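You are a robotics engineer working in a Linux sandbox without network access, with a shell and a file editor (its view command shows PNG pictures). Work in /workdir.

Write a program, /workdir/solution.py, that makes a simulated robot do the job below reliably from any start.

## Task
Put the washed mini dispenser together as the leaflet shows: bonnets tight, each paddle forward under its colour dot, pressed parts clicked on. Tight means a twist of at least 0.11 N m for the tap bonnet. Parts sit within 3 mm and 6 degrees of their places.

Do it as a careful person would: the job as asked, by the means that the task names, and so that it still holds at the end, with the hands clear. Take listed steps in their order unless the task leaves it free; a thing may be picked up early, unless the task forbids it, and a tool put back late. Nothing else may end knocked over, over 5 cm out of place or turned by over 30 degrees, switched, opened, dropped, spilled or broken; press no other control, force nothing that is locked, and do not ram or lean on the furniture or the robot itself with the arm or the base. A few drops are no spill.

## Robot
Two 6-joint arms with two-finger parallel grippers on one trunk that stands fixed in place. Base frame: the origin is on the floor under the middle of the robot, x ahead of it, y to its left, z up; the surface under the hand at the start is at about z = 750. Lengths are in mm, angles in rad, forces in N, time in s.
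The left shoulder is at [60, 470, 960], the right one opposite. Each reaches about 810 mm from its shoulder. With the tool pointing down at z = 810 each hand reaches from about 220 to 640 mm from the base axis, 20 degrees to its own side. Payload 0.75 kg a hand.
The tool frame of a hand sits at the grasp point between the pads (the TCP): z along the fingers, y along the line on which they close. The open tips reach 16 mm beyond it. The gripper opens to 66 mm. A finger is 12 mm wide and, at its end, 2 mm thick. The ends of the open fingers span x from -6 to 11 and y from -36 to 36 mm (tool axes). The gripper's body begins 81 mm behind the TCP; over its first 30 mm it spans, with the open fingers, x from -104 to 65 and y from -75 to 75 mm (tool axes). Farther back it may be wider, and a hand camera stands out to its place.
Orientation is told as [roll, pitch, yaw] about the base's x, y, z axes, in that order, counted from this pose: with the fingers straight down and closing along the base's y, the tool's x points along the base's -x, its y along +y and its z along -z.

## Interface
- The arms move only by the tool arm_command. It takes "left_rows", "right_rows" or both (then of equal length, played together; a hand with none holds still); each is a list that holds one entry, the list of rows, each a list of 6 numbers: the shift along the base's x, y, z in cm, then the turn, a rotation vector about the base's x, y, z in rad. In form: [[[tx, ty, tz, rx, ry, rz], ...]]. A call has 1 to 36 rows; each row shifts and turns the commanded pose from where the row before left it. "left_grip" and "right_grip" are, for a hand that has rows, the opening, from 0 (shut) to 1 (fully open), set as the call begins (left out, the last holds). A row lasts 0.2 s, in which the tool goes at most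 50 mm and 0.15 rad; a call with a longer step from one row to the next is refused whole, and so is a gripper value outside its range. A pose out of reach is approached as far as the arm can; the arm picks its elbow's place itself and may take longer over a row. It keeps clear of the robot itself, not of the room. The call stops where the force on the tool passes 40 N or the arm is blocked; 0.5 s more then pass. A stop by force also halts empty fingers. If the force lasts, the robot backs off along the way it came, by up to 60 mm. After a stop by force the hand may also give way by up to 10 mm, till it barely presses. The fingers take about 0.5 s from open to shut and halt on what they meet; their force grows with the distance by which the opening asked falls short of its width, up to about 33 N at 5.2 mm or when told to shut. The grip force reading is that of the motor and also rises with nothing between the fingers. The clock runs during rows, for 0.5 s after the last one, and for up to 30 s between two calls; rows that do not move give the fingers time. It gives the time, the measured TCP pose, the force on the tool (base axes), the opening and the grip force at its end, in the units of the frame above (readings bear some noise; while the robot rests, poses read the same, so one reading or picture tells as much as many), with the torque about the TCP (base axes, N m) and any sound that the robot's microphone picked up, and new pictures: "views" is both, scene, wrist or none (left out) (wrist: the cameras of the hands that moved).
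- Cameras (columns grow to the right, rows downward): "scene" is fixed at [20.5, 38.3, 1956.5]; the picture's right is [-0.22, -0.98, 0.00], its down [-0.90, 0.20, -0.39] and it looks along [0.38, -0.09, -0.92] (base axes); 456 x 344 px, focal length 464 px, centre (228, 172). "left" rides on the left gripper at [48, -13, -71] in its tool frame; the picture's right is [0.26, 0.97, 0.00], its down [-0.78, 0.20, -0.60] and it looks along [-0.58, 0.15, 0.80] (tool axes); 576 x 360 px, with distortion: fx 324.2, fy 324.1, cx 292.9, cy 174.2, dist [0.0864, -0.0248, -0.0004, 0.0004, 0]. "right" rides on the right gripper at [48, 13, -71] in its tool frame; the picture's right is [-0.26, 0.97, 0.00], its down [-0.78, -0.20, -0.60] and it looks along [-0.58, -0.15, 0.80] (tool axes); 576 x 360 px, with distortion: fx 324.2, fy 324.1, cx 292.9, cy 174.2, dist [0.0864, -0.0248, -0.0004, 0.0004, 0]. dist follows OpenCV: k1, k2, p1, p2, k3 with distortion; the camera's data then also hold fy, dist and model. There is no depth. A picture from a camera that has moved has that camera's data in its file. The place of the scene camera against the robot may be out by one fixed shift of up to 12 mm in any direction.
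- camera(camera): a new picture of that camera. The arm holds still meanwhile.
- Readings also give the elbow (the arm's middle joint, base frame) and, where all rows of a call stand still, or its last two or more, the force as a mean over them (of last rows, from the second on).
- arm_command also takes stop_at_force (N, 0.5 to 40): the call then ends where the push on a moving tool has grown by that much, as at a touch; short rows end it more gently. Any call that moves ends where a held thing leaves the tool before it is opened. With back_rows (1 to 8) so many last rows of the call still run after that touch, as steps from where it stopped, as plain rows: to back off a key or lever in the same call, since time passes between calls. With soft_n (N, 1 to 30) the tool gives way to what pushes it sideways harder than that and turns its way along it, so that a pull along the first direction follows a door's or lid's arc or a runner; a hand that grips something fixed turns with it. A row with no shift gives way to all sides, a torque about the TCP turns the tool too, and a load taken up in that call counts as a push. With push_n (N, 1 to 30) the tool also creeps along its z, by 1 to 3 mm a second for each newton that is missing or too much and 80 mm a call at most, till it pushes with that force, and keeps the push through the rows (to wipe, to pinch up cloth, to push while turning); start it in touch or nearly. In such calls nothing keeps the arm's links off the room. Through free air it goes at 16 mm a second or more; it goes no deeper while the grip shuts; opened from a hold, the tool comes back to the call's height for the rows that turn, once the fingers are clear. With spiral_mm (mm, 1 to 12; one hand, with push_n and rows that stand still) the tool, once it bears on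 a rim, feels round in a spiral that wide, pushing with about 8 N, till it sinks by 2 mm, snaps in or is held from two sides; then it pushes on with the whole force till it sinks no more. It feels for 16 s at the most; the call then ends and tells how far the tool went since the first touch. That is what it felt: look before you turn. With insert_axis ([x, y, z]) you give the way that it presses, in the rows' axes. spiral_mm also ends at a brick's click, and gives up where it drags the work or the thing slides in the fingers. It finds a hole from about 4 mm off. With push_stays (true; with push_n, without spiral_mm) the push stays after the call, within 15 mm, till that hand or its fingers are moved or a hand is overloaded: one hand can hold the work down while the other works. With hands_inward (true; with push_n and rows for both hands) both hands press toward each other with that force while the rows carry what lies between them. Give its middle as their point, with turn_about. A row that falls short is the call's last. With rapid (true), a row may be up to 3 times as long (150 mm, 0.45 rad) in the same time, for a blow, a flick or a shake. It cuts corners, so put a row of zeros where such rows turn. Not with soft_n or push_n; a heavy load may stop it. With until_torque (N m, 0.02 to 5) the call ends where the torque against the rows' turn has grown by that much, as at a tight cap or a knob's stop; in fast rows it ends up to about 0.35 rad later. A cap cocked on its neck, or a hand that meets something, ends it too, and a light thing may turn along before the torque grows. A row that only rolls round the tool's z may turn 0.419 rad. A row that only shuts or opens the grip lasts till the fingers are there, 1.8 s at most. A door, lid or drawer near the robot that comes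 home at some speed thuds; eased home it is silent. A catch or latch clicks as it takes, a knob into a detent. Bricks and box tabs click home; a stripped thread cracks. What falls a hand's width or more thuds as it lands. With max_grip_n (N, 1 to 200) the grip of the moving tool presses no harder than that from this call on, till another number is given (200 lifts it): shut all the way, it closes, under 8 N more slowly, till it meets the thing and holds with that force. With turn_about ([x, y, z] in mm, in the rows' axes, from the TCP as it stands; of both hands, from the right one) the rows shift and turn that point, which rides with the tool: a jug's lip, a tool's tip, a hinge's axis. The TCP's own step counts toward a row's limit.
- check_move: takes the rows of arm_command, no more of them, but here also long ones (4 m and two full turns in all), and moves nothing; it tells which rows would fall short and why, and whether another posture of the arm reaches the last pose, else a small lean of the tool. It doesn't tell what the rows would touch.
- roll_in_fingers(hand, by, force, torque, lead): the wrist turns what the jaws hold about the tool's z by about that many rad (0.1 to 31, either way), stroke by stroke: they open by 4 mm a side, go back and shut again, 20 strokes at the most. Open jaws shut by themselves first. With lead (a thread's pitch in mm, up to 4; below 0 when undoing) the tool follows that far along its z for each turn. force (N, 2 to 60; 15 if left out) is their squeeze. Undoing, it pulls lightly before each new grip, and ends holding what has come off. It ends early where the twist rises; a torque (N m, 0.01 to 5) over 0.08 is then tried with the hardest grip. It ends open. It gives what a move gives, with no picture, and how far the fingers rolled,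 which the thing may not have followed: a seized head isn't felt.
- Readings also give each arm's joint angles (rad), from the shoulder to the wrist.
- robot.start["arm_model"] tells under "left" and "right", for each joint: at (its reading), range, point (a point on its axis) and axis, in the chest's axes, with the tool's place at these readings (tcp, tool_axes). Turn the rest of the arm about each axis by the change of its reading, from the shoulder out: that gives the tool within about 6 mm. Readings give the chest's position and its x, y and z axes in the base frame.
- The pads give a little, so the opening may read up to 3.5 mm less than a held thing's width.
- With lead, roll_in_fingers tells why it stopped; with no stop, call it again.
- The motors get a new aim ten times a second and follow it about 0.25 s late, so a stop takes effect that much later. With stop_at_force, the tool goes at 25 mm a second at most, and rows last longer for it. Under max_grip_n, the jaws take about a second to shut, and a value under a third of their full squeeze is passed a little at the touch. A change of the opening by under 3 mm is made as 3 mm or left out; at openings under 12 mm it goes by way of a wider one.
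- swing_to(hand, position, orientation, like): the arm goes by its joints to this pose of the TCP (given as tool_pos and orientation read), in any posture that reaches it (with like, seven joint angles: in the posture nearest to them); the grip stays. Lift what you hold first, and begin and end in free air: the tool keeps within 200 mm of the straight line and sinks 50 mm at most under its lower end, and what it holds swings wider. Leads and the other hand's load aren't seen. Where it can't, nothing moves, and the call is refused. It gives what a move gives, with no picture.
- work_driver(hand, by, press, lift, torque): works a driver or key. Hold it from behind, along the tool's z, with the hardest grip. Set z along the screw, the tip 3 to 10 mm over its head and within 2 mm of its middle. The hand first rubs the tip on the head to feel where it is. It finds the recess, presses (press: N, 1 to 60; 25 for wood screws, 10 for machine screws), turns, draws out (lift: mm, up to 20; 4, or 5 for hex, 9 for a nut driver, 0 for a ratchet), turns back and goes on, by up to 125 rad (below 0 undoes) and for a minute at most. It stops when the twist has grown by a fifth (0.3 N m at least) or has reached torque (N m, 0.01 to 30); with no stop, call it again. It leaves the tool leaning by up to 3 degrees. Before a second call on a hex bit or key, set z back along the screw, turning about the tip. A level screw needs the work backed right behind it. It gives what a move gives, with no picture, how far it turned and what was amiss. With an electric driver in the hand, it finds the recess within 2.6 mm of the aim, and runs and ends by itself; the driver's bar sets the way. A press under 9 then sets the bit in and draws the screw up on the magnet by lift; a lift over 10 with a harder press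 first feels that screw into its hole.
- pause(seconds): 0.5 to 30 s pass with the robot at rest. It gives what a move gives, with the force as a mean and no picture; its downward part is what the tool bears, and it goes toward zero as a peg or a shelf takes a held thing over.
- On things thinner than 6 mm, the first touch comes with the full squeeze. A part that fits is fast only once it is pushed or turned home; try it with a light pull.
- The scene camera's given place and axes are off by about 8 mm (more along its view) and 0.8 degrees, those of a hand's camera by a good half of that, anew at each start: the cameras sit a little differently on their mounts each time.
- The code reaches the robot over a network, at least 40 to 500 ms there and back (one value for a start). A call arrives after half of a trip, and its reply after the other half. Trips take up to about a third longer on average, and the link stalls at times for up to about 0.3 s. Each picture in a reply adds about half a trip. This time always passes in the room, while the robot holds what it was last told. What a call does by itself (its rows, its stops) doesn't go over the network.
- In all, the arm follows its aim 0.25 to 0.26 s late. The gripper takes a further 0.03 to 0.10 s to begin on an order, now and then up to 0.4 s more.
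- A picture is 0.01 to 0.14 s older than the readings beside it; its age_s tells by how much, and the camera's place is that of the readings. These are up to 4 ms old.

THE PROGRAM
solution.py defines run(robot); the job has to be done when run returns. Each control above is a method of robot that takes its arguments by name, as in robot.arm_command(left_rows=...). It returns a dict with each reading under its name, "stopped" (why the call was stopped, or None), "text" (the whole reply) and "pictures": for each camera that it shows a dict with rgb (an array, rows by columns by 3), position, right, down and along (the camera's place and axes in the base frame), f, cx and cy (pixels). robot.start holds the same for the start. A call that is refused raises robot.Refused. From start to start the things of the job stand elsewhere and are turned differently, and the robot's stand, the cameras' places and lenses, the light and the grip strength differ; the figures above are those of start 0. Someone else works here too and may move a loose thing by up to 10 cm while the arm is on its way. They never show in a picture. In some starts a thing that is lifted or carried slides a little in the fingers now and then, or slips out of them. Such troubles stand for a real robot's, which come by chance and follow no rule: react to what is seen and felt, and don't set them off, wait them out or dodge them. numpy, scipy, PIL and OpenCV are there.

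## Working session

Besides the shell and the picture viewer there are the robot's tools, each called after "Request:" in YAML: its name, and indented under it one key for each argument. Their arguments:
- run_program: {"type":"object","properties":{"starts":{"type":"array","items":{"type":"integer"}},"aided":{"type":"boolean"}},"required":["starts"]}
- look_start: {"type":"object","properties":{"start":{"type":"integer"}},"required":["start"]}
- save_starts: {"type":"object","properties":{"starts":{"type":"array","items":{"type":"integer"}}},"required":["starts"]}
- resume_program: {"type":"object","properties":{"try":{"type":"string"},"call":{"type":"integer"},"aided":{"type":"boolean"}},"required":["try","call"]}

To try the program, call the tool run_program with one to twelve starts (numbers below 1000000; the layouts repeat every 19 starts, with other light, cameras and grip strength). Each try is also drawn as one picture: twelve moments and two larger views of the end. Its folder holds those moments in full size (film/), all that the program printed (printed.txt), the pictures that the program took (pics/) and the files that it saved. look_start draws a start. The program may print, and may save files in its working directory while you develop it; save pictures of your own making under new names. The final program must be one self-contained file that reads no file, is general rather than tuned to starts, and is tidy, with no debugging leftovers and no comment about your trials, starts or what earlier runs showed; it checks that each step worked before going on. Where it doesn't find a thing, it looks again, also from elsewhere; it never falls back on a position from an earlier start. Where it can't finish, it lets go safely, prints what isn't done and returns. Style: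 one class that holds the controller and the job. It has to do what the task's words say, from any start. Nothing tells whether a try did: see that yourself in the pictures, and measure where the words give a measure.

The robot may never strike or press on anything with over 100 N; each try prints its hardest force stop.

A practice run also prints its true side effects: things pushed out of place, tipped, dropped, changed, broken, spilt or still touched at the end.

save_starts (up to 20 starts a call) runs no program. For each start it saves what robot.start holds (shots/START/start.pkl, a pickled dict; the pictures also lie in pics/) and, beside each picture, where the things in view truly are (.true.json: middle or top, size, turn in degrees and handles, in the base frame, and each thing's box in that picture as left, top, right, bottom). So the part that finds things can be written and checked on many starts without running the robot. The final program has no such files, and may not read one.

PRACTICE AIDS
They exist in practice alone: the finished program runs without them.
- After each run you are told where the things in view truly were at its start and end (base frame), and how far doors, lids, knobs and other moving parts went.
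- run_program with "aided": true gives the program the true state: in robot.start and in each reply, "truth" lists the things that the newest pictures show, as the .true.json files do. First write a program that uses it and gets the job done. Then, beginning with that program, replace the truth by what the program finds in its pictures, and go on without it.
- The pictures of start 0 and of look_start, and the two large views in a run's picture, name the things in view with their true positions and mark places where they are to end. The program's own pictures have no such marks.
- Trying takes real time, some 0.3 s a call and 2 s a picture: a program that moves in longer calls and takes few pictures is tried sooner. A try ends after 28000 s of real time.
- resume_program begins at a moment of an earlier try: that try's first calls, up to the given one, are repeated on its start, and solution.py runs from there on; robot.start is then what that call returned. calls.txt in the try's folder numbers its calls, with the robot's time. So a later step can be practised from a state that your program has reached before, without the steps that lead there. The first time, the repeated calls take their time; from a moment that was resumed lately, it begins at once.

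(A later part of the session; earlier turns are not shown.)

```bash
cd /workdir && cat src/e_mov.py src/f_fnd.py
```

```text
    # ------------------------------------------------------------ moving

    def joints_for(self, arm, poses):
        """The joint readings at which the tool truly has this pose, or these."""
        own = self.state[arm.index]
        return inverse(frame(-SHOULDER[arm.name] - own[6:9] - own[9:12]) @ poses) - own[:6]

    def send(self, arm, steps, grip=None, **options):
        """One call of the arm, with its readings taken in."""
        options[arm.name + "_rows"] = [(np.array(steps) * [0.1, 0.1, 0.1, 1, 1, 1]).tolist()]
        if grip is not None:
            options[arm.name + "_grip"] = grip / 66
        try:
            self.reply = self.robot.arm_command(**options)
        except self.robot.Refused:
            self.reply = {**self.reply, "stopped": "refused"}
        self.note_joints(arm, self.read_joints(arm.name))
        arm.width = self.reply[arm.name + "_gripper_width"]
        self.fast = self.fast or any(sound in self.reply.get("heard", "") for sound in ("snap", "click"))
        if self.reply["stopped"]:
            self.restart(arm, 2.5)
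        return not self.reply["stopped"]

    @staticmethod
    def restart(arm, doubt):
        """The command is now about where the arm is."""
        arm.aim, arm.trend, arm.aim_cover = command(arm.joints), np.zeros(6), np.diag((doubt * AIM_DOUBT) ** 2)

    @staticmethod
    def adapt(arm, trend):
        """Joints that have just slid freely, each its way, tell where the commanded pose truly is."""
        def aim(change):
            return inverse(frame(change[:3]) @ forward(arm.aim)[0] @ frame(turn=change[3:]))

        rows, slid = slopes(aim, np.zeros(6)), (trend != 0) & (arm.joints[2] > JOINT_LOW[2])
        cover = arm.aim_cover + np.diag((0.06 * AIM_DOUBT) ** 2)
        gain = cover @ rows[slid].T @ inv(rows[slid] @ cover @ rows[slid].T + np.diag(SLIP[slid] ** 2))
        arm.aim = aim(gain @ np.clip(command(arm.joints, trend) - arm.aim, -0.06, 0.06)[slid])
        arm.aim_cover = cover - gain @ rows[slid] @ cover

    def drive(self, arm, aims, pace=32.0, rest=2, wait=0, **options):
        """Commands the joints through these rows of angles, easing into the last. False if it was stopped."""
        steps = [np.zeros(6)] * wait
        for first, last in zip([arm.aim, *aims], aims):
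            poses = forward(np.linspace(first, last, 9))[0]
            shift, turn = 8 * np.max([norm(step_to(a, b).reshape(2, 3), axis=1) for a, b in zip(poses, poses[1:])], axis=0)
            span = shift + 60 * turn
            count = int(max(span / pace, max(turn, norm(last - first)) / 0.135)) + 1
            shares = np.linspace(0, 1, count + 1)
            if last is aims[-1] and span > 6:
                shares = np.r_[shares[:-1], 1 - np.array([0.4, 0.12, 0]) / count]
            poses = forward(first + shares[:, None] * (last - first))[0]
            steps += [step_to(a, b) for a, b in zip(poses, poses[1:])]
        steps, arm.aim = steps + [np.zeros(6)] * rest, aims[-1]
        return all(self.send(arm, steps[at:at + 36], **options) for at in range(0, len(steps), 36))

    def follow(self, arm, path, force=None, **options):
        """Goes through rows of joint angles, each joint commanded ahead by its friction. False if it was stopped.

        A force tells that the fingertips are in touch, and how they are to push on the way.
        """
        aims, before, went = [], arm.joints, np.zeros(6)
        for joints in path:
            trend = np.where(np.abs(joints - before) > 0.4 * SLIP, np.sign(joints - before), 0)
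            push = 0 if force is None else self.leverage(arm, joints, PINCH).T @ force / STIFFNESS
            if (trend != arm.trend)[1:3].any():
                aims.append(command(before, 0.7 * trend) + push)
            aims.append(command(joints, trend) + push)
            went = np.where(trend == arm.trend, went, 0) + np.abs(joints - before)
            before, arm.trend = joints, trend
        arrived = self.drive(arm, aims, **options)
        if arrived and force is None:
            self.adapt(arm, arm.trend * (went > 3 * SLIP))
        return arrived

    def relax(self, arm):
        """Takes the push off the tool, and leaves it where it is."""
        arm.trend = np.zeros(6)
        return self.drive(arm, [command(arm.joints)], pace=8.0, rest=1)

    def leverage(self, arm, joints, point):
        """How a point of the tool shifts with each joint."""
        return slopes(lambda q: carried(forward(q)[0], point), joints + self.state[arm.index[:6]])

    def above(self, arm, tool, point, height):
        """The joint angles from which steering a point of the tool down that far gives this pose."""
        return self.lifted(arm, self.joints_for(arm, tool), point, height)

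    def lifted(self, arm, joints, point, height):
        """These joint angles, with a point of the tool taken straight up by the shoulder and the wrist."""
        joints, count = joints.copy(), int(height / 12) + 1
        for _ in range(count):
            joints[FINE] += np.linalg.solve(self.leverage(arm, joints, point)[:, FINE], height / count * UP)
        return joints

    def steer(self, arm, point, place, force=None, **options):
        """Aims a point of the tool at a place near by and no higher; in touch, to push with that force there.

        It turns few joints, as each of them sticks and slips by about a millimetre.
        """
        lever, error = self.leverage(arm, arm.joints, point), place - carried(self.where(arm), point)
        for used in ([1, 3, 4], FINE):
            change = np.zeros(6)
            change[used] = np.linalg.solve(lever[:, used], error)
            if change[1] < 1e-3:
                change[1], change[used[1:]] = 0, np.linalg.solve(lever[:2, used[1:]], error[:2])
            if abs(change[3]) < 0.009:
                break
        change = np.clip(change, -0.12, 0.12) * (np.abs(change) > [1e-3, 0, 0, 2.6e-3, 2.6e-3, 0])
        before, trend = arm.joints, np.sign(change)
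        trend[1] = 1 if change[1] or force is not None else 0.4
        change[3:5] = trend[3:5] * np.maximum(np.abs(change[3:5]) - 1.7e-3, 2.6e-3)
        aim = command(before + change, trend) + (0 if force is None else lever.T @ force / STIFFNESS)
        ready = arm.aim.copy()
        ready[1] = min(aim[1], command(before, 0.6)[1])
        aims, arm.trend = [ready, aim] if ready[1] > arm.aim[1] + 0.004 else [aim], trend
        arrived = self.drive(arm, aims, **{"pace": 3.0, **options})
        if arrived and force is None:
            self.adapt(arm, np.sign(arm.joints - before) * (np.abs(arm.joints - before) > 2.5e-3))
        return arrived

    def settle(self, arm, point, place, within=0.65, tries=5):
        """Steers through free air till the point is over the place; gives how far to the side it still is."""
        for attempt in range(tries + 1):
            error = place - carried(self.where(arm), point)
            if (norm(error[:2]) < within and error[2] > -1.5) or attempt == tries or norm(error) > 50:
                return norm(error[:2])
            self.steer(arm, point, place)

    def grip(self, arm, width, **options):
        return self.send(arm, np.zeros((1, 6)), grip=width, **options)

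    # ------------------------------------------------------------ planning

    def obstacles(self, arm, but=None, more=np.zeros((0, 3))):
        """All that the arm has to keep off, as a tree of points."""
        points = [carried(self.where(thing), thing.shape.points) for thing in self.things
                  if thing.anchor is not None and thing.parent is not arm and thing is not but]
        return cKDTree(np.vstack([*points, more]), balanced_tree=False)

    def clearances(self, arm, joints, tree, width, load=None, rise=0.0):
        """For each row of joint angles, the room to spare round the arm and its load; negative where out of reach."""
        own = self.state[arm.index]
        base = SHOULDER[arm.name] + own[6:9] + rise * UP
        tools, elbows = forward(joints + own[:6])
        body = hand_points(width)
        points = np.vstack([body, carried(arm.camera.anchor, CAMERA_POINTS)])
        gaps = np.interp(points[:, 2], [-80, -10], [4.0, 1.5])
        if load is not None:
            points, gaps = np.vstack([points, load]), np.r_[gaps, np.zeros(len(load))]
        points = carried(tools, points) + base
        wrists = tools[:, :3, 3] - HAND * tools[:, :3, 2]
        forearms = np.linspace(elbows, wrists, 8).swapaxes(0, 1) + base
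        x, z = points[..., 0], points[..., 2]
        trunk = x + np.maximum(z - 800, 0) - np.where(np.arange(len(gaps)) < len(body), 218, 170)
        plinth = np.maximum(x - 167, z - 836)
        room = np.min([tree.query(points, distance_upper_bound=25)[0], z - TABLE, trunk, plinth], axis=0) - gaps
        room = np.minimum(room.min(1), tree.query(forearms, distance_upper_bound=70)[0].min(1) - 50)
        return np.where(((joints > JOINT_LOW) & (joints < JOINT_HIGH)).all(1), np.minimum(room, 20), -99)

    def load_of(self, arm):
        held = [thing for thing in self.things if thing.parent is arm]
        if held:
            points = held[0].shape.points
            return carried(inv(self.where(arm)) @ self.where(held[0]), points[::len(points) // 500 + 1])

    def route(self, arm, goal):
        """A short and clear way by the joints to these joint angles, and the least room at its corners; or None."""
        tree = self.obstacles(arm, more=carried(self.where(self.other(arm)), PALM_POINTS))
        load, ends = self.load_of(arm), np.array([arm.joints, goal])

        def lengths(a, b):
            return norm((a[:, None] - b) * [550, 550, 350, 120, 200, 60], axis=2)

        def room(joints):
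            return self.clearances(arm, np.clip(joints, JOINT_LOW + 1e-3, JOINT_HIGH - 1e-3), tree, arm.width, load)

        def lack(joints):
            """By how much the room falls short of a margin, which is less near the ends; infinite where it won't do."""
            there, need = room(joints), np.minimum((spare - 1 + 0.1 * lengths(joints, ends)).min(1), 15)
            return np.where(there >= np.minimum(need - 3, 0.3 * need), np.maximum(need - there, 0), np.inf)

        spare, corners = room(ends), []
        for joints in ends:
            tool = forward(joints)[0]
            radial = spun(heading(tool[:3, 3]))[:3, :3]
            shifts = product((30, -15, -55, -130), (0, 90, -90), (15, 50, 115, 210, 320))
            corners += [np.maximum(inverse(frame(radial @ shift) @ tool), [-9, -9, BENT, -9, -9, -9]) for shift in shifts]
            corners += [self.lifted(arm, joints, PINCH, height) for height in (20, 45, 90, 140)]
        corners = np.clip(corners, JOINT_LOW + 0.03, JOINT_HIGH - 0.03)
        nodes = np.vstack([ends, corners[(lack(corners) < 7) & (np.abs(corners[:, 3]) < 1.3)]])
        length = lengths(nodes, nodes)
        cost, tested = 1.15 * length + 60, np.zeros(length.shape, bool)
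        for _ in range(500):
            way, toward = [0], dijkstra(cost, indices=1, return_predecessors=True)[1]
            if toward[0] < 0:
                break
            while way[-1] != 1:
                way.append(toward[way[-1]])
            legs = [leg for leg in zip(way, way[1:]) if not tested[leg]]
            if not legs:
                self.log('route', _, len(way), round(sum(cost[leg] - length[leg] for leg in zip(way, way[1:]))), spare)
                return list(nodes[way[1:]]), min([20, *room(nodes[way])[1:-1]])
            a, b = min(legs, key=lambda leg: length[leg])
            steps = np.linspace(nodes[a], nodes[b], int(length[a, b] / 18) + 3)
            short = lack(steps)
            cost[a, b] = cost[b, a] = length[a, b] + 30 + 25 * short.max()
            tested[a, b] = tested[b, a] = True
            if short.max() > 5:  # other legs that pass near the same place are likely no better
                apart = lengths(nodes, steps[short == short.max()])
                detour = (apart[:, None] + apart).min(2) - length
                cost += ~tested * (detour * (detour + 2 * length) < 70 ** 2) * 60
        self.log('route NONE', _, spare)
        return None

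    def go(self, arm, goal, **options):
        way = self.route(arm, goal)
        return way is not None and self.follow(arm, way[0], pace=np.clip(2.2 * way[1], 12, 32), **options)

    def park(self, arm):
        joints = self.joints_for(arm, frame((300, 450 * np.sign(SHOULDER[arm.name][1]), 1080)) @ tool_axes(0, 0.2))
        return norm(joints - arm.joints) < 0.2 or self.go(arm, joints)

    def travel(self, arm, goal, **options):
        """Takes an arm to these joint angles, with the other one out of its way."""
        return self.park(self.other(arm)) and self.go(arm, goal, **options)

    def glide(self, arm, goal, **options):
        """Takes the tool to a pose along a straight line."""
        here = self.where(arm)
        step = step_to(here, goal)
        shares = np.linspace(0, 1, int(max(norm(step[:3]) / 20, norm(step[3:]) / 0.1)) + 2)
        path = self.joints_for(arm, np.array([nudged(here, share * step) for share in shares]))
        return self.follow(arm, np.clip(path[1:] - path[0] + arm.joints, JOINT_LOW, JOINT_HIGH + 0.03), **options)

    def viewpoint(self, arm, target, distance, slope, azimuth, low=0.15):
        """The tool pose from which the camera sees the target between the open fingers, low by that share."""
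        mount = inv(self.where(arm)) @ self.where(arm.camera)
        ray = mount[:3, :3] @ unit(np.array([0.05 if arm is self.left else -0.05, -low, 1.0]))
        tool = tool_axes(azimuth, 0) @ spun(np.arctan2(ray[1], -ray[0]))
        tool = frame(turn=np.cross(UP, spun(azimuth)[:3, 0]) * (slope - np.arcsin(ray[2]))) @ tool
        tool[:3, 3] = target - tool[:3, :3] @ (mount[:3, 3] + distance * ray)
        return tool

    def look(self, arm, target, distance, slope, swing=0.0, low=0.15):
        """A picture of a place from about that far, that steep, and swung that far from the shoulder's side; or None."""
        azimuth, tree, load = heading(target - SHOULDER[arm.name]) + swing, self.obstacles(arm), self.load_of(arm)
        changes = sorted(product((0, 25, 50, 90, 140), (0, -8, 8, -16, -26), (0, 15, -15, 35, -35)),
                         key=lambda c: c[0] / 3 + abs(c[1]) + abs(c[2]) / 2)
        poses = [self.viewpoint(arm, target, distance + more, slope + steeper * DEG, azimuth + aside * DEG, low)
                 for more, steeper, aside in changes]
        for joints in self.joints_for(arm, np.array(poses)):
            if joints[2] > BENT and self.clearances(arm, joints[None], tree, 66, load)[0] > 12 and self.travel(arm, joints):
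                return self.snap(arm, grip=66 if load is None else None)
        return None

    # ------------------------------------------------------------ finding things

    def on_level(self, view, pixel, height):
        """Where a pixel's line of sight meets a level."""
        camera = self.where(view.arm.camera)
        ray = camera[:3, :3] @ sight(view, pixel)
        return camera[:3, 3] + ray * (height - camera[2, 3]) / min(ray[2], -0.02)

    def spot_dispenser(self, view):
        """Looks for the red dot with the blue dot beside it, and for the rest of the dispenser round them."""
        dots, blobs = np.array(list(DOTS.values())), []
        for strength in (view.tint[..., 0], view.tint[..., 1] - view.tint[..., 0]):
            _, _, stats, centres = cv2.connectedComponentsWithStats(np.uint8(strength > 0.4) & view.free)
            blobs.append(centres[(stats[:, 4] > 25) & (stats[:, 4] < 1200)])
        for pixels in product(*blobs):
            red, blue = (self.on_level(view, pixel, TABLE + dots[0, 2]) for pixel in pixels)
            yaw = heading(red - blue) - np.pi / 2
            if abs(norm(red - blue) / norm(dots[0] - dots[1]) - 1) > 0.3 or abs(yaw) > 0.8:
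                continue

            def through_dots(guess, doubt):
                points = carried(guess, dots)
                rows = pixel_slopes(view, points, guess).reshape(4, 6)
                cover = inv(inv(doubt) + rows.T @ rows)
                return Record(step=cover @ rows.T @ (pixels - project(view, points)).ravel(), cover=cover)

            before = self.state.copy(), self.cover.copy(), self.dispenser.anchor
            self.put(self.dispenser, frame((red + blue) / 2, yaw * UP) @ frame(-dots.mean(0)), doubts(60, 0.01, 0.01, 15))
            self.learn(view, self.dispenser, through_dots)
            if self.observe(view, self.dispenser, least=0.75):
                return True
            self.state, self.cover, self.dispenser.anchor = before
        return False

    def find_dispenser(self, arm):
        for y, slope, azimuth in ((-75, 35, 0), (-75, 47, 0), (-75, 41, -17), (-75, 41, 17), (-200, 41, 0), (-75, 41, 35)):
            pose = self.viewpoint(arm, np.array([200, y, 1150]), 0, slope * DEG, azimuth * DEG, low=0.3)
            if self.travel(arm, self.joints_for(arm, pose)) and self.spot_dispenser(self.snap(arm)):
                return True
        return False

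    def calibrate(self, arm, swings):
        """Pictures of the dispenser from several postures tell the arm's errors."""
        seen = 0
        for spot, distance, slope, swing in swings:
            view = self.look(arm, carried(self.where(self.dispenser), spot), distance, slope * DEG, swing * DEG)
            if view is not None and self.observe(view, self.dispenser):
                bright = view.tint[view.smooth[..., 1] > np.median(view.smooth[..., 1])]
                seen += 1
                arm.white += (np.median(bright, axis=0) - arm.white) / seen
        return seen

    @staticmethod
    def likeness(view, part, pixels):
        """From 0 to 1, how well the picture has the part's colour at those pixels."""
        off = norm(lookup(view.tint, pixels) - view.arm.white - part.kind.tint, axis=-1)
        grainy = np.minimum(lookup(view.grain, pixels) / part.kind.grain, 1) * lookup(view.free, pixels)
        return grainy * np.exp(-0.5 * (off / (0.09 + 0.25 * norm(part.kind.tint))) ** 2)

    def floor_under(self, part, places):
        """The height at which a part rests at these places, on a tray or on the table before and between the trays."""
        x, y = (places - self.where(self.surroundings)[:3, 3]).T[:2]
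        return np.where((x > -205) & (np.abs(y - 8) > 137), TRAY_FLOOR + part.kind.floor, TABLE)

    def sightings(self, view, part):
        """Free places on the table where the picture has the part's colour and outline, the likeliest first."""
        shape, camera = part.shape, self.where(view.arm.camera)
        into, size = inv(camera), (shape.high - shape.low)[:2].min()
        spacing = np.clip(size / 9, 2.0, 5.0)
        places = np.mgrid[-400:400:spacing, -400:400:spacing, 0:1].reshape(3, -1).T + camera[:3, 3]
        places[:, 2] = self.floor_under(part, places)
        seen = carried(into, places)
        places = places[(seen[:, 2] > 40) & (norm(seen, axis=1) < 270 + 4 * size)
                        & (lookup(view.free, project(view, seen)) > 0)]
        taken = np.vstack([carried(self.where(thing), thing.shape.points) for thing in self.things
                           if thing is not part and thing.anchor is not None and thing.parent is None])
        places = places[np.isinf(cKDTree(taken).query(places + 8 * UP, distance_upper_bound=9)[0])]
        backdrop = carried(into @ self.where(self.surroundings), self.surroundings.shape.faces)
        places = places[~hidden(carried(into, places), backdrop)]
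        found = []
        for yaw in np.arange(0, 360 / part.kind.turns, 9) if part.kind.turns else [0]:
            rest = spun(yaw * DEG)
            probes = carried(into, places[:, None] + carried(rest, part.kind.probes))
            colour = self.likeness(view, part, project(view, probes)).mean(1)
            spots, colour = places[colour > 0.4], colour[colour > 0.4]
            cells = np.unique(np.round(spots / 90), axis=0, return_inverse=True)[1].ravel()
            for group, fitting in ((spots[cells == cell], colour[cells == cell]) for cell in set(cells)):
                middle = group.mean(0)
                points, directions = outline(view, shape, into @ frame(middle) @ rest, count=25, masked=False)
                pixels = project(view, points + ((group - middle) @ into[:3, :3].T)[:, None])
                merit = edginess(view, pixels, across(view, points, directions)[1], 2.5 if size > 22 else 1.2).mean(1)
                merit *= np.sqrt(fitting)
                found += [(merit[best], frame(group[best]) @ rest) for best in np.argsort(-merit)[:40]]
        chosen = []
        for merit, pose in sorted(found, key=lambda item: -item[0]):
            if merit > 0.15 and all(norm(pose[:3, 3] - other[:3, 3]) > 10 for other in chosen) and len(chosen) < 4:
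                chosen.append(pose)
        return chosen

    def rate(self, view, part, pose, doubt):
        """The pose near this one in which a loose part fits the picture best, with its merit.

        A spring has to be told from print by the plain ground round it.
        """
        into = inv(self.where(view.arm.camera))
        axes = np.kron(np.eye(2), into[:3, :3])
        fit = match(view, part.shape, into @ pose, axes @ np.diag(doubt ** 2) @ axes.T, self.blockers(view, part))
        if fit and fit.count > 0.7 * len(outline(view, part.shape, into @ pose, masked=False)[0]):
            seen = nudged(into @ pose, fit.step)
            inside, around = (project(view, carried(seen, points)) for points in (part.kind.probes, ring(17, 0)))
            if part.name != "spring" or lookup(view.grain, inside).mean() > 3.8 * np.median(lookup(view.grain, around)):
                off_colour = max(0.65 - self.likeness(view, part, inside).mean(), 0)
                return Record(merit=fit.share - off_colour, pose=inv(into) @ seen)
        return Record(merit=0, pose=pose)

    def search(self, view, part):
        """Whether the part is anywhere in the picture; if so, its estimate starts anew there.

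        The grille looks much the same one slat farther on, and its size tells how high it has fallen.
        """
        poses, grille, lost = self.sightings(view, part), part.name == "grille", part.hint is not None
        doubt = doubts(4, 4 if grille and lost else 1.5, 2, 7 if part.kind.turns else 0.1)
        if grille:
            poses = [pose @ frame((0, SLAT * count, 0)) for pose in poses[:2] for count in range(-2, 3)]
        best = best_of(self.rate(view, part, pose, doubt) for pose in poses)
        if best.merit < (0.7 if part.name == "spring" or (grille and lost) else 0.78):
            return False
        place = best.pose[:3, 3]
        level = frame((*place[:2], self.floor_under(part, place)), heading(best.pose[:2, 0]) * UP)
        self.put(part, best.pose if lost else level, doubt)
        if not self.observe(view, part):
            self.forget(part)
        return part.anchor is not None

    def survey(self, arm, spots, parts):
        """Looks at one spot after another till all these parts are found."""
        for spot in spots:
            if all(part.anchor is not None for part in parts):
                break
            view = self.look(arm, spot, 250, 62 * DEG)
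            if view is not None:
                for part in self.review(view, self.loose()):
                    self.forget(part)
                for part in parts:
                    if part.anchor is None:
                        self.search(view, part)
        return all(part.anchor is not None for part in parts)

    def shown(self, view, thing):
        """The share of a thing's outline that should show in a picture."""
        pose = inv(self.where(view.arm.camera)) @ self.where(thing)
        whole = outline(view, thing.shape, pose, masked=False)[0]
        return len(outline(view, thing.shape, pose, self.blockers(view, thing))[0]) / max(len(whole), 25)

    def review(self, view, things):
        """Corrects the estimates of those things that show well; gives the ones that aren't where they were."""
        return [thing for thing in things
                if thing.anchor is not None and self.shown(view, thing) > 0.6 and not self.observe(view, thing)]

    def loose(self):
        return [part for part in self.parts if part.parent is None]

    def forget(self, part):
        """The part isn't where it was thought to be; that place is the first to look at."""
        part.hint = np.r_[self.where(part)[:2, 3], TRAY_FLOOR]
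        part.anchor, part.parent, part.shape = None, None, part.kind.shape

    def locate(self, part):
        """Looks for a part where it last was, then all over the trays and the table before the dispenser."""
        first, table = self.left if part in self.parts[:4] else self.right, self.where(self.surroundings)
        spots = [(arm, carried(table, spot)) for arm in (first, self.other(first)) for spot in SPOTS[arm.name]]
        if part.hint is not None:
            near = self.left if part.hint[1] > 130 else self.right
            spots = [(near, part.hint + [x, y, 0]) for x, y in ((0, 0), (-50, -60), (-50, 60), (60, 0))] + spots
        return any(self.survey(arm, [spot], [part]) for arm, spot in spots)

    def fitted(self):
        return [part for part in self.parts if part.parent not in (None, self.left, self.right)]

    def check_dispenser(self, view, base=None, but=None):
        """Corrects the estimates of the dispenser, which may have been nudged, and of the parts on it.

        A base is a part that counts even where little of it shows.
        """
        self.track(view, self.dispenser, doubts(5, 0, 0, 1.5), least=0.7)
        for part in self.fitted():
            if part is not but and (part is base or self.shown(view, part) > 0.6):
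                self.observe(view, part)

    def look_over(self):
        """Looks from farther off where the dispenser is now, anew if need be, and at the parts that can move on it."""
        arm, seen = self.right, False
        for spot, distance, slope, swing in OVERVIEWS:
            view = self.look(arm, carried(self.where(self.dispenser), spot), distance, slope * DEG, swing * DEG)
            if view is not None and self.track(view, self.dispenser, doubts(15, 0, 0, 5), least=0.7):
                seen = True
                for part in self.fitted():
                    if part.name in PLAY and self.shown(view, part) > 0.5:
                        self.track(view, part, PLAY[part.name], least=0.75)
        if not seen and self.find_dispenser(arm):
            self.calibrate(arm, VIEWS["right"])
```

```bash
cd /workdir && cat src/g_hnd.py
```

```text
    # ------------------------------------------------------------ handling parts

    def merits(self, arm, tools, width, tree):
        """How well the arm can take each of these tool poses, from above; minus infinity where it can't."""
        joints = self.joints_for(arm, tools)
        merit = np.full(len(tools), -np.inf)
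        able = ((joints > WORK_LOW) & (joints < WORK_HIGH)).all(1)
        if able.any():
            q = joints[able]
            room = np.minimum(self.clearances(arm, q, tree, width), self.clearances(arm, q, tree, width, rise=28) + 1)
            strain = np.maximum([1.1, 0.8, 0.75] - q[:, [2, 2, 4]], 0) @ [8, 20, 12] + np.abs(q[:, [3, 5]]) @ [1, 0.7]
            merit[able] = np.where(room > -1, np.minimum(room, 4) - strain, -np.inf)
        return merit

    def resting(self, part):
        """A loose part's pose, set level."""
        pose = self.where(part)
        return frame(carried(pose, part.kind.hold)) @ spun(heading(pose[:2, 0])) @ frame(-part.kind.hold)

    def plan(self, arm, part, start, goal):
        """The best way to take a part from one pose to another: the tool's pose at the start, and its merit."""
        kind, tree = part.kind, self.obstacles(arm, but=part)
        azimuths = [-90 * DEG, 90 * DEG] if part.name == "pan" else [-15 * DEG, 0, 15 * DEG] if kind.turns == 1 else [0]
        spins = np.array([spun(angle) for angle in np.linspace(0, 2 * np.pi, kind.turns or 24, endpoint=False)])
        starts, ends = start @ spins, goal @ spins
        own = part.shape.points
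        own = own[(norm(own - kind.hold, axis=1) > 17) & (own[:, 2] > kind.hold[2] - 3)]
        around = cKDTree(np.vstack([tree.data, carried(start, own)]), balanced_tree=False)
        best = Record(merit=-np.inf, arm=arm)
        for azimuth, lean in product(azimuths, LEANS):
            grasp = frame(kind.hold) @ tool_axes(azimuth, lean) @ frame(-PINCH)
            there = self.merits(arm, ends @ grasp, kind.width + 7, tree)
            if there.max() > -np.inf:
                here = self.merits(arm, starts @ grasp, opening(part), around)
                merit = here.max() + there.max() - lean * (3 + 20 * lean * (kind.turns == 1)) - (arm is self.left)
                if merit > best.merit:
                    best = Record(merit=merit, arm=arm, tool=starts[here.argmax()] @ grasp, spin=spins[here.argmax()])
        self.log('plan', arm.name, part.name, round(best.merit, 1))
        return best

    def best_plan(self, part, start, goal):
        return best_of(self.plan(arm, part, start, goal) for arm in (self.right, self.left))

    def holds(self, arm, part):
        return -4.5 < arm.width - part.kind.width < 2.5 and self.reply[arm.name + "_grip_force"] > 3

    def inspect(self, view, part):
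        """Whether the held part shows in the fingers, where it may have slid down or swung about the pads."""
        lever = self.foot(view.arm, part) - PINCH
        slides = np.c_[np.vstack([5 * self.where(view.arm)[2, :3], np.diag([1.5, 0.3, 1.5])]), np.zeros((4, 3))]
        swings = [np.r_[np.cross(axis, lever), axis] for axis in np.diag([3, 10, 3]) * DEG]
        doubt = np.vstack([slides, swings]) * (LEEWAY["spring"] if part.name == "spring" else 1)
        return self.holds(view.arm, part) and self.track(view, part, doubt, 0.45 if part.name == "collar" else 0.55)

    def backed(self, arm, tool, ways):
        """Joint angles with the tool drawn back and up, in the first of these ways that leaves the open hand room."""
        joints = self.joints_for(arm, np.array([raised(tool @ frame(-back * UP), up) for back, up in ways]))
        joints = np.vstack([joints[joints[:, 2] > BENT], self.above(arm, tool, PINCH, 30)])
        return joints[np.minimum(self.clearances(arm, joints, self.obstacles(arm), 66), 3).argmax()]

    def take(self, part, plan):
        """Picks a part up. False if it wasn't there, or doesn't show in the fingers."""
        arm, offset = plan.arm, inv(self.resting(part)) @ plan.tool
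        self.log('take', arm.name, part.name, round(plan.merit, 1), 'lean', round(np.arccos(-plan.tool[2, 2]) / DEG))
        if not self.travel(arm, self.backed(arm, plan.tool, ((32, 14), (10, 30), (0, 22))), grip=66):
            return False
        view = self.snap(arm)
        if not self.track(view, part, doubts(8, 0, 0, 8 * bool(part.kind.turns)), least=0.65):
            self.forget(part)
            return False
        self.review(view, [other for other in self.loose() if other is not part])
        tool = self.resting(part) @ offset
        self.follow(arm, [self.above(arm, tool, PINCH, 16)], grip=opening(part), pace=12.0)
        self.steer(arm, PINCH, carried(tool, PINCH) + 2 * UP)
        self.settle(arm, PINCH, carried(tool, PINCH), within=1.0, tries=2)
        self.log('at grasp', step_to(self.where(arm), tool) * DG)
        if norm(step_to(self.where(arm), tool)[:3]) < 3.8:
            self.grip(arm, 0, max_grip_n=SQUEEZE.get(part.name, 200))
        self.log('width', arm.width, self.reply[arm.name + '_grip_force'])
        if not self.holds(arm, part):
            self.withdraw(arm, opening(part))
            self.confirm(arm, part)
            return False
        if part.parent is None:
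            part.origin = self.resting(part)
        held = inv(self.where(arm)) @ self.where(part) @ plan.spin
        if not part.kind.turns:
            held = held @ spun(heading(held[1, :2]) - np.pi / 2)
        held[1, 3] -= carried(held, part.kind.hold)[1]
        part.shape, part.grasp = part.kind.pinched, held
        self.put(part, held, GRASP_DOUBT, arm)
        self.follow(arm, [self.lifted(arm, arm.joints, PINCH, 35)], pace=10.0)
        return self.inspect(self.snap(arm), part)

    def withdraw(self, arm, width):
        """Opens the fingers that far, and draws them up and back."""
        self.grip(arm, width)
        self.follow(arm, [self.backed(arm, self.where(arm), ((15, 22), (0, 32), (32, 6)))], pace=10.0)

    def release(self, arm, part, level, base=None):
        """Lets go of a part that is to rest at that level, on the table or on that thing, and has a look at it."""
        self.relax(arm)
        pose = self.resting(part)
        pose[2, 3], part.shape = level, part.kind.shape
        doubt = doubts(1.2, 0.8, 1, 1.5 if part.kind.turns else 0.1)
        self.put(part, pose if base is None else inv(self.where(base)) @ pose, doubt, base)
        self.withdraw(arm, part.kind.width + 14)
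        return self.confirm(arm, part)

    def confirm(self, arm, part):
        """Whether a part is about where it was left. Where it doesn't show well, more looks are taken from farther off."""
        for least, slope, turn in ((0.72, None, 4), (0.65, 55, 12), (0.55, 35, 25)):
            doubt = doubts(5, 5, 4, turn if part.kind.turns == 1 else 4 * bool(part.kind.turns)) * LEEWAY.get(part.name, 1)
            spot = carried(self.where(part), part.kind.hold)
            view = self.look(arm, spot, 200, slope * DEG) if slope else self.snap(arm, grip=66)
            if view is not None:
                if part.parent is not None:
                    self.check_dispenser(view, but=part)
                if self.track(view, part, doubt, max(least, LEAST.get(part.name, 0))):
                    return True
        self.forget(part)
        return False

    def foot(self, arm, part):
        """The held part's origin, in the tool's frame."""
        return (inv(self.where(arm)) @ self.where(part))[:3, 3]

    def tool_for(self, arm, part, pose):
        """The tool's pose that gives the held part this pose."""
        return pose @ inv(self.where(part)) @ self.where(arm)

    def best_spin(self, arm, part, pose):
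        """Of the turns in which the held part looks the same, the one in which the arm can best set it there; or None."""
        spins = np.array([spun(angle) for angle in np.linspace(0, 2 * np.pi, part.kind.turns or 36, endpoint=False)])
        merit = self.merits(arm, self.tool_for(arm, part, pose @ spins), part.kind.width + 4, self.obstacles(arm))
        self.log('spin merit', merit.max())
        return spins[merit.argmax()] if merit.max() > -np.inf else None

    def set_down(self, arm, part, pose):
        """Sets the held part on the table."""
        spin = self.best_spin(arm, part, pose)
        if spin is None:
            return False
        if not self.travel(arm, self.above(arm, self.tool_for(arm, part, pose @ spin), self.foot(arm, part), 20)):
            return False
        for height, force in ((4, 0), (-3, 2)):
            self.steer(arm, self.foot(arm, part), pose[:3, 3] + height * UP, -force * UP)
            self.state_of('set', arm, part, pose @ spin)
        return self.release(arm, part, pose[2, 3])

    def best_tool(self, arm, spot, point, width, but=None, before=(0, 0, 0)):
        """The best tool pose that has this point of the tool at a spot, and just before that far from it; or None."""
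        toward = heading(spot - SHOULDER[arm.name])
        tools = np.array([frame(spot) @ tool_axes(toward + swing, lean) @ frame(-point)
                          for lean, swing in product(LEANS, np.arange(-60, 61, 15) * DEG)])
        tree = self.obstacles(arm, but)
        merit = np.minimum(*(self.merits(arm, poses, width, tree) for poses in (tools, frame(before) @ tools)))
        merit += 2 * np.abs(tools[:, 2, 2])
        self.log('tool merit', merit.max(), self.joints_for(arm, tools[merit.argmax()]), np.arccos(-tools[merit.argmax()][2, 2]) / DEG)
        return tools[merit.argmax()] if merit.max() > -np.inf else None

    def spare_spot(self, part, yaw=0.0, across=(-60, 110)):
        """A free place on the table before the dispenser and between the trays, where both arms reach; or None."""
        table, points = self.where(self.surroundings), carried(spun(yaw), part.shape.points[::5])
        taken = [carried(self.where(thing), thing.shape.points) for thing in self.things
                 if thing is not part and thing.anchor is not None]
        tree = cKDTree(np.vstack([*taken, carried(table, TRAYS)]), balanced_tree=False)

        def room(spot):
            return min(tree.query(carried(table, points + spot), distance_upper_bound=30)[0].min(), 30)

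        def drawback(spot):
            place = carried(table, spot)
            left, right = (norm((place - shoulder)[:2]) for shoulder in SHOULDER.values())
            cramped = 3 * max(-195 - spot[0], 0) + 3 * max(300 - place[0], 0)
            return max(left - 30, right) + cramped - np.interp(room(spot), [0, 7, 30], [0, 714, 760])

        spot = min(product(range(-220, -149, 5), range(across[0], across[1] + 1, 10), [0]), key=drawback)
        self.log('spot', part.name, spot, round(room(spot)))
        return table @ frame(spot, yaw * UP) if room(spot) > (6 if part.kind.turns else 0) else None

    def relay_spots(self, part):
        """Places from which a hand may take a part anew: before the dispenser and, for a paddle, on the emptied tray."""
        if not part.kind.turns:
            return [self.spare_spot(part)]
        spots = [self.spare_spot(part, yaw * DEG, (y, y + 40)) for yaw, y in product((-55, -25, -10, 15), (-30, 20, 70))]
        on_tray = self.where(self.surroundings) @ frame((-70, -205, TRAY_FLOOR - TABLE), -40 * DEG * UP)
        room = self.obstacles(self.right, but=part).query(carried(on_tray, part.shape.points))[0].min()
        return spots + [on_tray] * bool(part.kind.turns == 1 and room > 15)

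    def free_hand(self, arm, spot=None):
        """Sets down what the hand still holds, at that spot or else where it came from; or notes that it is gone.

        A part that has swung too far in the fingers for that is set back as it was taken, and rights itself on the tray.
        """
        def loaded():
            return part.parent is arm and (self.holds(arm, part) or 2 < arm.width < part.kind.width)

        for part in (part for part in self.parts if part.parent is arm):
            for attempt, pose in enumerate((spot, part.origin, self.spare_spot(part), part.origin)):
                if pose is not None and loaded():
                    if attempt == 3:
                        self.put(part, part.grasp, GRASP_DOUBT, arm)
                    self.set_down(arm, part, pose)
            if part.parent is arm and not loaded():
                self.forget(part)

    def relay(self, part, goal, direct):
        """Sets a part down where a hand can take it to its goal with clearly more than that merit. False if it can't."""
        onward = [(self.best_plan(part, spot, goal).merit, spot) for spot in self.relay_spots(part) if spot is not None]
        best = Record(merit=direct + 3, plan=None)
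        for merit, spot in sorted(onward, key=lambda pair: -pair[0]):
            if merit > best.merit:
                plan = self.best_plan(part, self.resting(part), spot)
                if min(merit, plan.merit + 4) > best.merit:
                    best = Record(merit=min(merit, plan.merit + 4), plan=plan, spot=spot)
        if best.plan:
            self.log('relay', best.plan.arm.name, direct, best.merit, best.spot[:3, 3] - self.where(self.surroundings)[:3, 3], heading(best.spot[:2, 0]) / DEG)
            self.free_hand(best.plan.arm, best.spot if self.take(part, best.plan) else None)
        return bool(best.plan)

    def shift(self, arm, way):
        """Slides the dispenser that far over the table, by its blue tap."""
        def spot():
            return carried(self.where(self.dispenser), TAPS["blue"] - 11 * UP)

        tool = self.best_tool(arm, spot(), PINCH, 42)
        if tool is None or not self.travel(arm, self.above(arm, tool, PINCH, 30), grip=42):
            return
        self.check_dispenser(self.snap(arm))
        self.settle(arm, PINCH, spot(), within=1.5, tries=3)
        self.grip(arm, 0, max_grip_n=200)
        start = self.where(arm)
        for _ in range(3):
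            left = (start[:3, 3] + way - self.where(arm)[:3, 3]) @ unit(way)
            if left > 3:
                self.glide(arm, frame(way) @ start, force=10 * unit(way), pace=4.0)
                self.state_of(f'shift {step_to(start, self.where(arm)) * DG} {self.true("mini disp")}', arm)
        self.relax(arm)
        went = step_to(start, self.where(arm))[:3] * [1, 1, 0]
        self.put(self.dispenser, frame(went) @ self.where(self.dispenser), doubts(5, 0.01, 0.01, 3))
        self.withdraw(arm, 46)
        self.calibrate(arm, VIEWS["right"][:3])
```

```bash
cd /workdir && cat src/h_job.py dev/run_part.py
```

```text
    # ------------------------------------------------------------ fitting parts

    def place(self, seat, offset=(0, 0, 0)):
        """The pose of a part in its seat, or that far off it."""
        return self.where(seat.base) @ seat.pose @ frame(offset)

    def misfit(self, part, seat):
        """The step from a seat to the part, in the seat's frame; turns in which the part looks the same don't count."""
        pose = inv(self.place(seat)) @ self.where(part)
        period = 2 * np.pi / (part.kind.turns or 1000)
        return np.r_[pose[:3, 3], pose[:2, 2], (heading(pose[:2, 0]) + period / 2) % period - period / 2]

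    def bring(self, arm, part, seat):
        """Holds the part just over where it enters its seat. If it has shifted in the fingers, the way is planned anew."""
        def joints(height):
            tool = self.tool_for(arm, part, self.place(seat, seat.entry - 3 * UP) @ spin)
            return self.above(arm, tool, self.foot(arm, part), height)

        def check():
            view = self.snap(arm)
            self.check_dispenser(view, seat.base)
            return self.inspect(view, part)

        for _ in range(4):
            spin = self.best_spin(arm, part, self.place(seat, seat.stop))
            if spin is None or not (self.travel(arm, joints(28)) and check()):
                return False
            self.state_of('seen', arm, part, seat)
            if np.abs(joints(28) - arm.joints).max() > 0.15:
                continue
            self.follow(arm, [joints(14)], pace=5.0)
            self.steer(arm, self.foot(arm, part), self.place(seat, seat.entry + 5 * UP)[:3, 3])
            if not check():
                return False
            self.state_of('seen', arm, part, seat)
            if norm(self.misfit(part, seat)[3:5]) < 3.5 * DEG:
                break
        if norm(self.misfit(part, seat)[3:5]) > 7 * DEG:
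            return False
        twist = self.misfit(part, seat)[5] / self.where(arm)[2, 2]
        if abs(twist) > 0.5 * DEG:
            self.follow(arm, [arm.joints - twist * np.eye(6)[5]], pace=3.0)
        off = self.settle(arm, self.foot(arm, part), self.place(seat, seat.entry + 3 * UP)[:3, 3])
        self.state_of('settled', arm, part, seat)
        return off < 2

    def lower(self, arm, part, seat, drop, force, aside=0):
        """Takes the held part that much farther down, pushing with that force if it meets something. Gives its height."""
        offset = np.r_[seat.stop[:2], max(self.misfit(part, seat)[2] - drop, seat.stop[2])]
        self.steer(arm, self.foot(arm, part), self.place(seat, offset + aside)[:3, 3], -force * UP)
        self.state_of(f'lower {drop} {force} {aside}', arm, part, seat)
        return self.misfit(part, seat)[2] - seat.stop[2]

    def insert(self, arm, part, seat):
        """Takes the held part from its seat's entry to where the hand lets go. On the rim it feels round for the way in."""
        rim = 2.2 if part.name in ("bonnet", "grille") else max(3.5, 0.5 * (seat.entry - seat.stop)[2])
        force, height, asides = 0, self.misfit(part, seat)[2] - seat.stop[2], list(ring(3, 0, sides=6))
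        while height > 2 and force < 8 and self.holds(arm, part):
            before, height = height, self.lower(arm, part, seat, 8, force)
            while force and asides and height > max(before - 1, rim):
                height = self.lower(arm, part, seat, 8, 2, asides.pop())
            force += 2.5 * (before - height < 2)
        return height < rim and self.holds(arm, part)

    def press(self, part, seat):
        """Presses a part down with the shut fingertips till it clicks, or is down and doesn't yield to the full force."""
        arm = self.right
        top, height = carried(self.place(seat), part.shape.high * UP), max(self.misfit(part, seat)[2], 0)
        tool = self.best_tool(arm, top, HEEL, 0, part)
        if tool is None or not self.travel(arm, self.above(arm, tool, HEEL, height + 14), grip=0):
            return
        self.settle(arm, HEEL, top + (height + 4) * UP, within=1.5, tries=2)
        for force in PUSHES:
            if not self.fast:
                self.steer(arm, HEEL, top, -force * UP)
                self.state_of(f'press {force} {carried(self.where(arm), HEEL) - top}', arm)
        self.relax(arm)
        self.loosen(part, doubts(0.5, 5, 1, 0))
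        self.follow(arm, [self.lifted(arm, arm.joints, HEEL, 30)], pace=10.0)
        if self.confirm(arm, part) and self.misfit(part, seat)[2] < 0.8:
            self.fast = True

    def push_in(self, part, seat):
        """Pushes the pan home with the shut fingertips."""
        arm, ahead, way = self.right, self.place(seat)[:3, 0], -self.misfit(part, seat)[0]
        tool = self.best_tool(arm, self.place(seat, (part.shape.low[0], 0, 13))[:3, 3], TOE, 0, part, -(way + 12) * ahead)
        if tool is None or not self.travel(arm, self.joints_for(arm, frame(-(way + 12) * ahead) @ tool), grip=0):
            return
        for force in (2, 6):
            self.glide(arm, tool, force=force * ahead, pace=4.0)
            self.state_of(f'push in {force} {step_to(tool, self.where(arm)) * DG} {self.true("pan")} {self.true("mini disp")}', arm)
        short = -step_to(tool, self.where(arm))[:3] @ ahead
        self.fast = short < 5.5
        self.put(part, seat.pose @ frame((0 if self.fast else -short, 0, 0)), doubts(1, 0.5, 0.5, 1), seat.base)
        self.glide(arm, frame(-25 * ahead + 20 * UP) @ self.where(arm), pace=10.0)
        self.confirm(arm, part)

    def best_stroke(self, part, seat):
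        """The arm, and the tool's poses in a bonnet's frame, for a long stroke with a well bent elbow and little lean."""
        choices, angles = [], np.arange(8, -9, -1) * STROKE_STEP
        for arm in (self.right, self.left):
            tree = self.obstacles(arm, but=part)
            for lean in LEANS:
                tools = np.array([frame(part.kind.hold) @ tool_axes(angle, lean) @ frame(-HUB) for angle in angles])
                able = self.merits(arm, self.place(seat) @ tools, part.kind.width + 10, tree) > -np.inf
                elbow = self.joints_for(arm, self.place(seat, seat.stop) @ tools)[:, 2]
                able &= elbow > BENT + 0.4 * lean
                runs = np.cumsum(~able)
                able &= runs == np.bincount(runs, able).argmax()
                strain = 5 * lean + 10 * (1 - elbow[able].min(initial=1)) + (arm is self.left)
                choices.append(Record(merit=min(able.sum(), 10) + able.sum() / 10 - strain, arm=arm, tools=tools[able]))
        self.log('strokes', [(c.arm.name[0], len(c.tools), round(float(c.merit), 1)) for c in choices])
        best = best_of(choices)
        return best.arm, best.tools

    def screw(self, part, seat):
        """Turns a bonnet down stroke by stroke, till it has gone its whole thread and has twice resisted the twist.

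        The free strokes tell the wrist's own friction. The last strokes are short, as fingers that slip drag the dispenser.
        """
        def seen_height():
            height = self.misfit(part, seat)[2]
            return THREAD if height > THREAD - 0.5 else height - 1

        def tools():
            steps = 3 if twist > TIGHT else np.clip((2 * np.pi * height / PITCH - 0.1) // STROKE_STEP, 3, len(stroke))
            return self.place(seat, max(height, 0) * UP) @ stroke[:int(steps) + 1]

        arm, stroke = self.best_stroke(part, seat)
        width, height, twist, resisted, free = part.kind.width + 10, seen_height(), 0.0, 0, [0.03]
        if len(stroke) < 4 or not self.travel(arm, self.above(arm, tools()[0], HUB, 25), grip=width):
            return
        for count in range(50):
            if count % 4 == 0 or resisted or height < -1.4:
                view = self.snap(arm)
                self.check_dispenser(view, but=part)
                if not self.track(view, part, doubts(1, 4, 1, 0)):
                    break
                self.log('bonnet', self.misfit(part, seat) * DG)
                if seen_height() > max(height, 0) + 1:
                    height, resisted = seen_height(), 0
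                self.fast = height < (-0.4 if resisted > 1 else -1.4)
                if self.fast:
                    break
                self.settle(arm, HUB, carried(tools()[0], HUB), within=1.5 if count else 1.0, tries=2)
            path = self.joints_for(arm, tools())
            turned = self.follow(arm, path, force=-3 * UP, grip=0, wait=4, rest=1, max_grip_n=SQUEEZE["bonnet"])
            twist = -self.where(arm)[:3, 2] @ self.reply[arm.name + "_torque"] - np.median(free)
            self.state_of(f'stroke {count} {height:.1f} twist {twist + np.median(free):.2f} off {carried(inv(self.place(seat)) @ self.where(arm), HUB)} {self.true("bonnet", self.place(seat)[:3, 3])} {self.true("mini disp")}', arm)
            if not (turned and self.holds(arm, part)):
                break
            cocked = twist > 2 * TIGHT and height > THREAD / 2
            if twist > 2 * TIGHT and not cocked:
                height = min(height, 0.4)
            resisted += twist > TIGHT and height < 0.5
            if twist <= TIGHT and not resisted:
                free.append(twist + np.median(free))
            height -= (not cocked) * PITCH * (len(path) - 1) * STROKE_STEP / (2 * np.pi)
            self.loosen(self.dispenser, doubts(0.5, 0, 0, 0.2))
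            self.put(part, seat.pose @ frame(max(height, 0) * UP), doubts(0.2, 1, 0.5, 0.1), seat.base)
            self.follow(arm, path[-2::-1], grip=0 if cocked else width, wait=2, rest=1)
        self.withdraw(arm, width)
        if not self.fast:
            self.look_over()
            self.confirm(self.right, part)

    def fetch(self, part, seat):
        """Gets a part into a hand. False if that failed, or if the part first had to be set down in better reach."""
        goal = self.place(seat, seat.stop)
        plan = self.best_plan(part, self.resting(part), goal)
        if part.parent is None and plan.merit < 0.5 and self.relay(part, goal, plan.merit):
            return False
        if plan.merit > -np.inf and self.take(part, plan):
            return True
        self.free_hand(plan.arm)
        return False

    def set_in(self, part, seat):
        """Takes the held part into its seat, presses it if the fingers can follow it home, and lets go."""
        arm = part.parent
        for _ in range(2):
            if not self.bring(arm, part, seat):
                break
            if self.insert(arm, part, seat) or not self.holds(arm, part):
                self.fast = False
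                for force in PUSHES if seat.way == "press" and not seat.stop[2] else ():
                    if self.holds(arm, part) and not self.fast:
                        self.lower(arm, part, seat, 3, force)
                self.release(arm, part, self.place(seat, seat.stop * (seat.way != "lay"))[2, 3], seat.base)
                return
            self.relax(arm)
        self.relax(arm)
        self.free_hand(arm)
        self.look_over()

    def entered(self, part, seat):
        """Whether a part stands in its seat's mouth, and only has to be made fast."""
        if part.parent is not seat.base or seat.way == "lay":
            return False
        misfit = self.misfit(part, seat)
        engaged = self.fast or (seat.way == "screw" and misfit[2] < THREAD / 2)
        near = (np.abs(misfit[:5]) < [40 if seat.way == "slide" else 5, 5, 12, 0.15, 0.15]).all()
        return (engaged or near) and abs(misfit[5]) < ASKEW

    def seated(self, part, seat):
        """Whether a part shows in its seat. A click, a rising twist or a stop vouches for the last millimetres."""
        if part.parent is not seat.base:
            return False
        misfit, due = self.misfit(part, seat), seat.way in ("press", "screw")
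        self.log('misfit', part.name, misfit * DG, self.fast, self.true(part.name, self.where(part)[:3, 3]), self.true('mini disp'))
        slack = 2 if self.fast or part.name == "spring" else 1
        return ((self.fast or not due) and norm(misfit[:3]) < 2.8 * slack
                and norm(misfit[3:5]) < 5 * slack * DEG and abs(misfit[5]) < ASKEW)

    def fit(self, seat):
        """Fits a part in its seat, trying anew after what goes wrong. False if that didn't work."""
        spares = [part for part in self.parts if part.name == seat.name and part not in self.fitted()]
        spares = [seat.part] if seat.part else spares
        self.fast = seat.part is not None and seat.way == "press"
        for _ in range(12):
            part = min(spares, key=lambda part: (part.anchor is None, part.parent is None))
            if self.seated(part, seat):
                seat.part = part
                return True
            if part.anchor is None and not self.locate(part):
                break
            if self.entered(part, seat):
                {"press": self.press, "slide": self.push_in, "screw": self.screw}[seat.way](part, seat)
            elif part.parent in (self.left, self.right) or self.fetch(part, seat):
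                self.set_in(part, seat)
        seat.part = None
        return False

    # ------------------------------------------------------------ the job

    def seats(self):
        """The leaflet's steps. entry is where a part first meets its seat, and stop where the hand lets go of it."""
        def seat(name, place, way, entry, stop=(0, 0, 0), base=self.dispenser):
            return Record(name=name, base=base, pose=frame(place), way=way, entry=np.array(entry), stop=np.array(stop),
                          part=None)

        def at_taps(name, height, way, entry, stop=0):
            return [seat(name.format(colour), (*tap[:2], height), way, entry * UP, stop * UP)
                    for colour, tap in TAPS.items()]

        collar, pan = self.parts[1], self.parts[4]
        return [seat("baffle", PEG - 14.5 * UP, "press", 15 * UP, 8 * UP),
                seat("collar", TANK - 39 * UP, "lay", 14 * UP),
                seat("spike", 8 * UP, "press", 14 * UP, base=collar),
                seat("filter", BOSS - 8.8 * UP, "press", 10 * UP),
                seat("pan", (-89.2, 0, 8), "slide", (-26, 0, 10), (-26, 0, 0)),
                seat("grille", 18 * UP, "lay", 6 * UP, base=pan),
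                *at_taps("plunger", 150, "lay", 17),
                *at_taps("spring", 164.3, "lay", 38, 8),
                *at_taps("bonnet", 158.8, "screw", 21, THREAD),
                *at_taps("{} paddle", 186.2, "press", 16)]

    def get_bearings(self):
        """Finds the dispenser and its parts, and learns the errors of arms and cameras on the way."""
        for arm in (self.left, self.right):
            self.calibrate_camera(arm)
        if not self.find_dispenser(self.right):
            return False
        for arm, parts in ((self.right, self.parts[4:]), (self.left, self.parts[:4])):
            self.calibrate(arm, VIEWS[arm.name])
            if arm is self.right:
                self.put(self.surroundings, frame(self.where(self.dispenser)[:3, 3]), doubts(0.1, 0.1, 0.01, 0.01))
            self.survey(arm, carried(self.where(self.surroundings), SPOTS[arm.name][:9]), parts)
        return True

    def draw_near(self):
        """Slides the dispenser toward the right arm where its tank is too far off."""
        pose = self.where(self.dispenser)
        beyond = norm((carried(pose, TANK) - SHOULDER["right"] - self.state[self.right.index[6:9]])[:2]) - TANK_REACH
        self.log('beyond', beyond)
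        if beyond > 15:
            self.shift(self.right, pose[:3, :3] @ [-0.96, -0.4, 0] * beyond)

    def slide_back(self):
        """Slides the dispenser back to near where it stood."""
        for _ in range(2):
            way = step_to(self.where(self.dispenser), self.where(self.surroundings))[:3] * [1, 1, 0]
            self.log('displaced', way)
            if norm(way) > 32:
                self.shift(self.right, way - 22 * unit(way))

    def recheck(self):
        """Looks whether the parts that a later touch can shift are still in their places, and puts them right."""
        self.look_over()
        return all(self.fit(seat) for seat in self.steps if seat.part and seat.name in PLAY)

    def do_step(self, seat):
        """One step of the leaflet. The dispenser goes back before the pan goes in."""
        if seat.name == "pan":
            self.slide_back()
        return self.fit(seat) and (seat.name not in ("grille", "blue paddle") or self.recheck())

    def work(self):
        """Does the job, takes the hands away, and gives the steps that aren't done."""
        if self.get_bearings():
            self.checkpoint('surveyed')
            self.draw_near()
            all(self.do_step(seat) for seat in self.steps)
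        for arm in (self.right, self.left):
            self.free_hand(arm)
            self.park(arm)
        return [seat for seat in self.steps if not seat.part]


def run(robot):
    undone = Assembler(robot).work()
    print("Not done: " + ", ".join(seat.name for seat in undone) if undone else "The dispenser is put together.")
```

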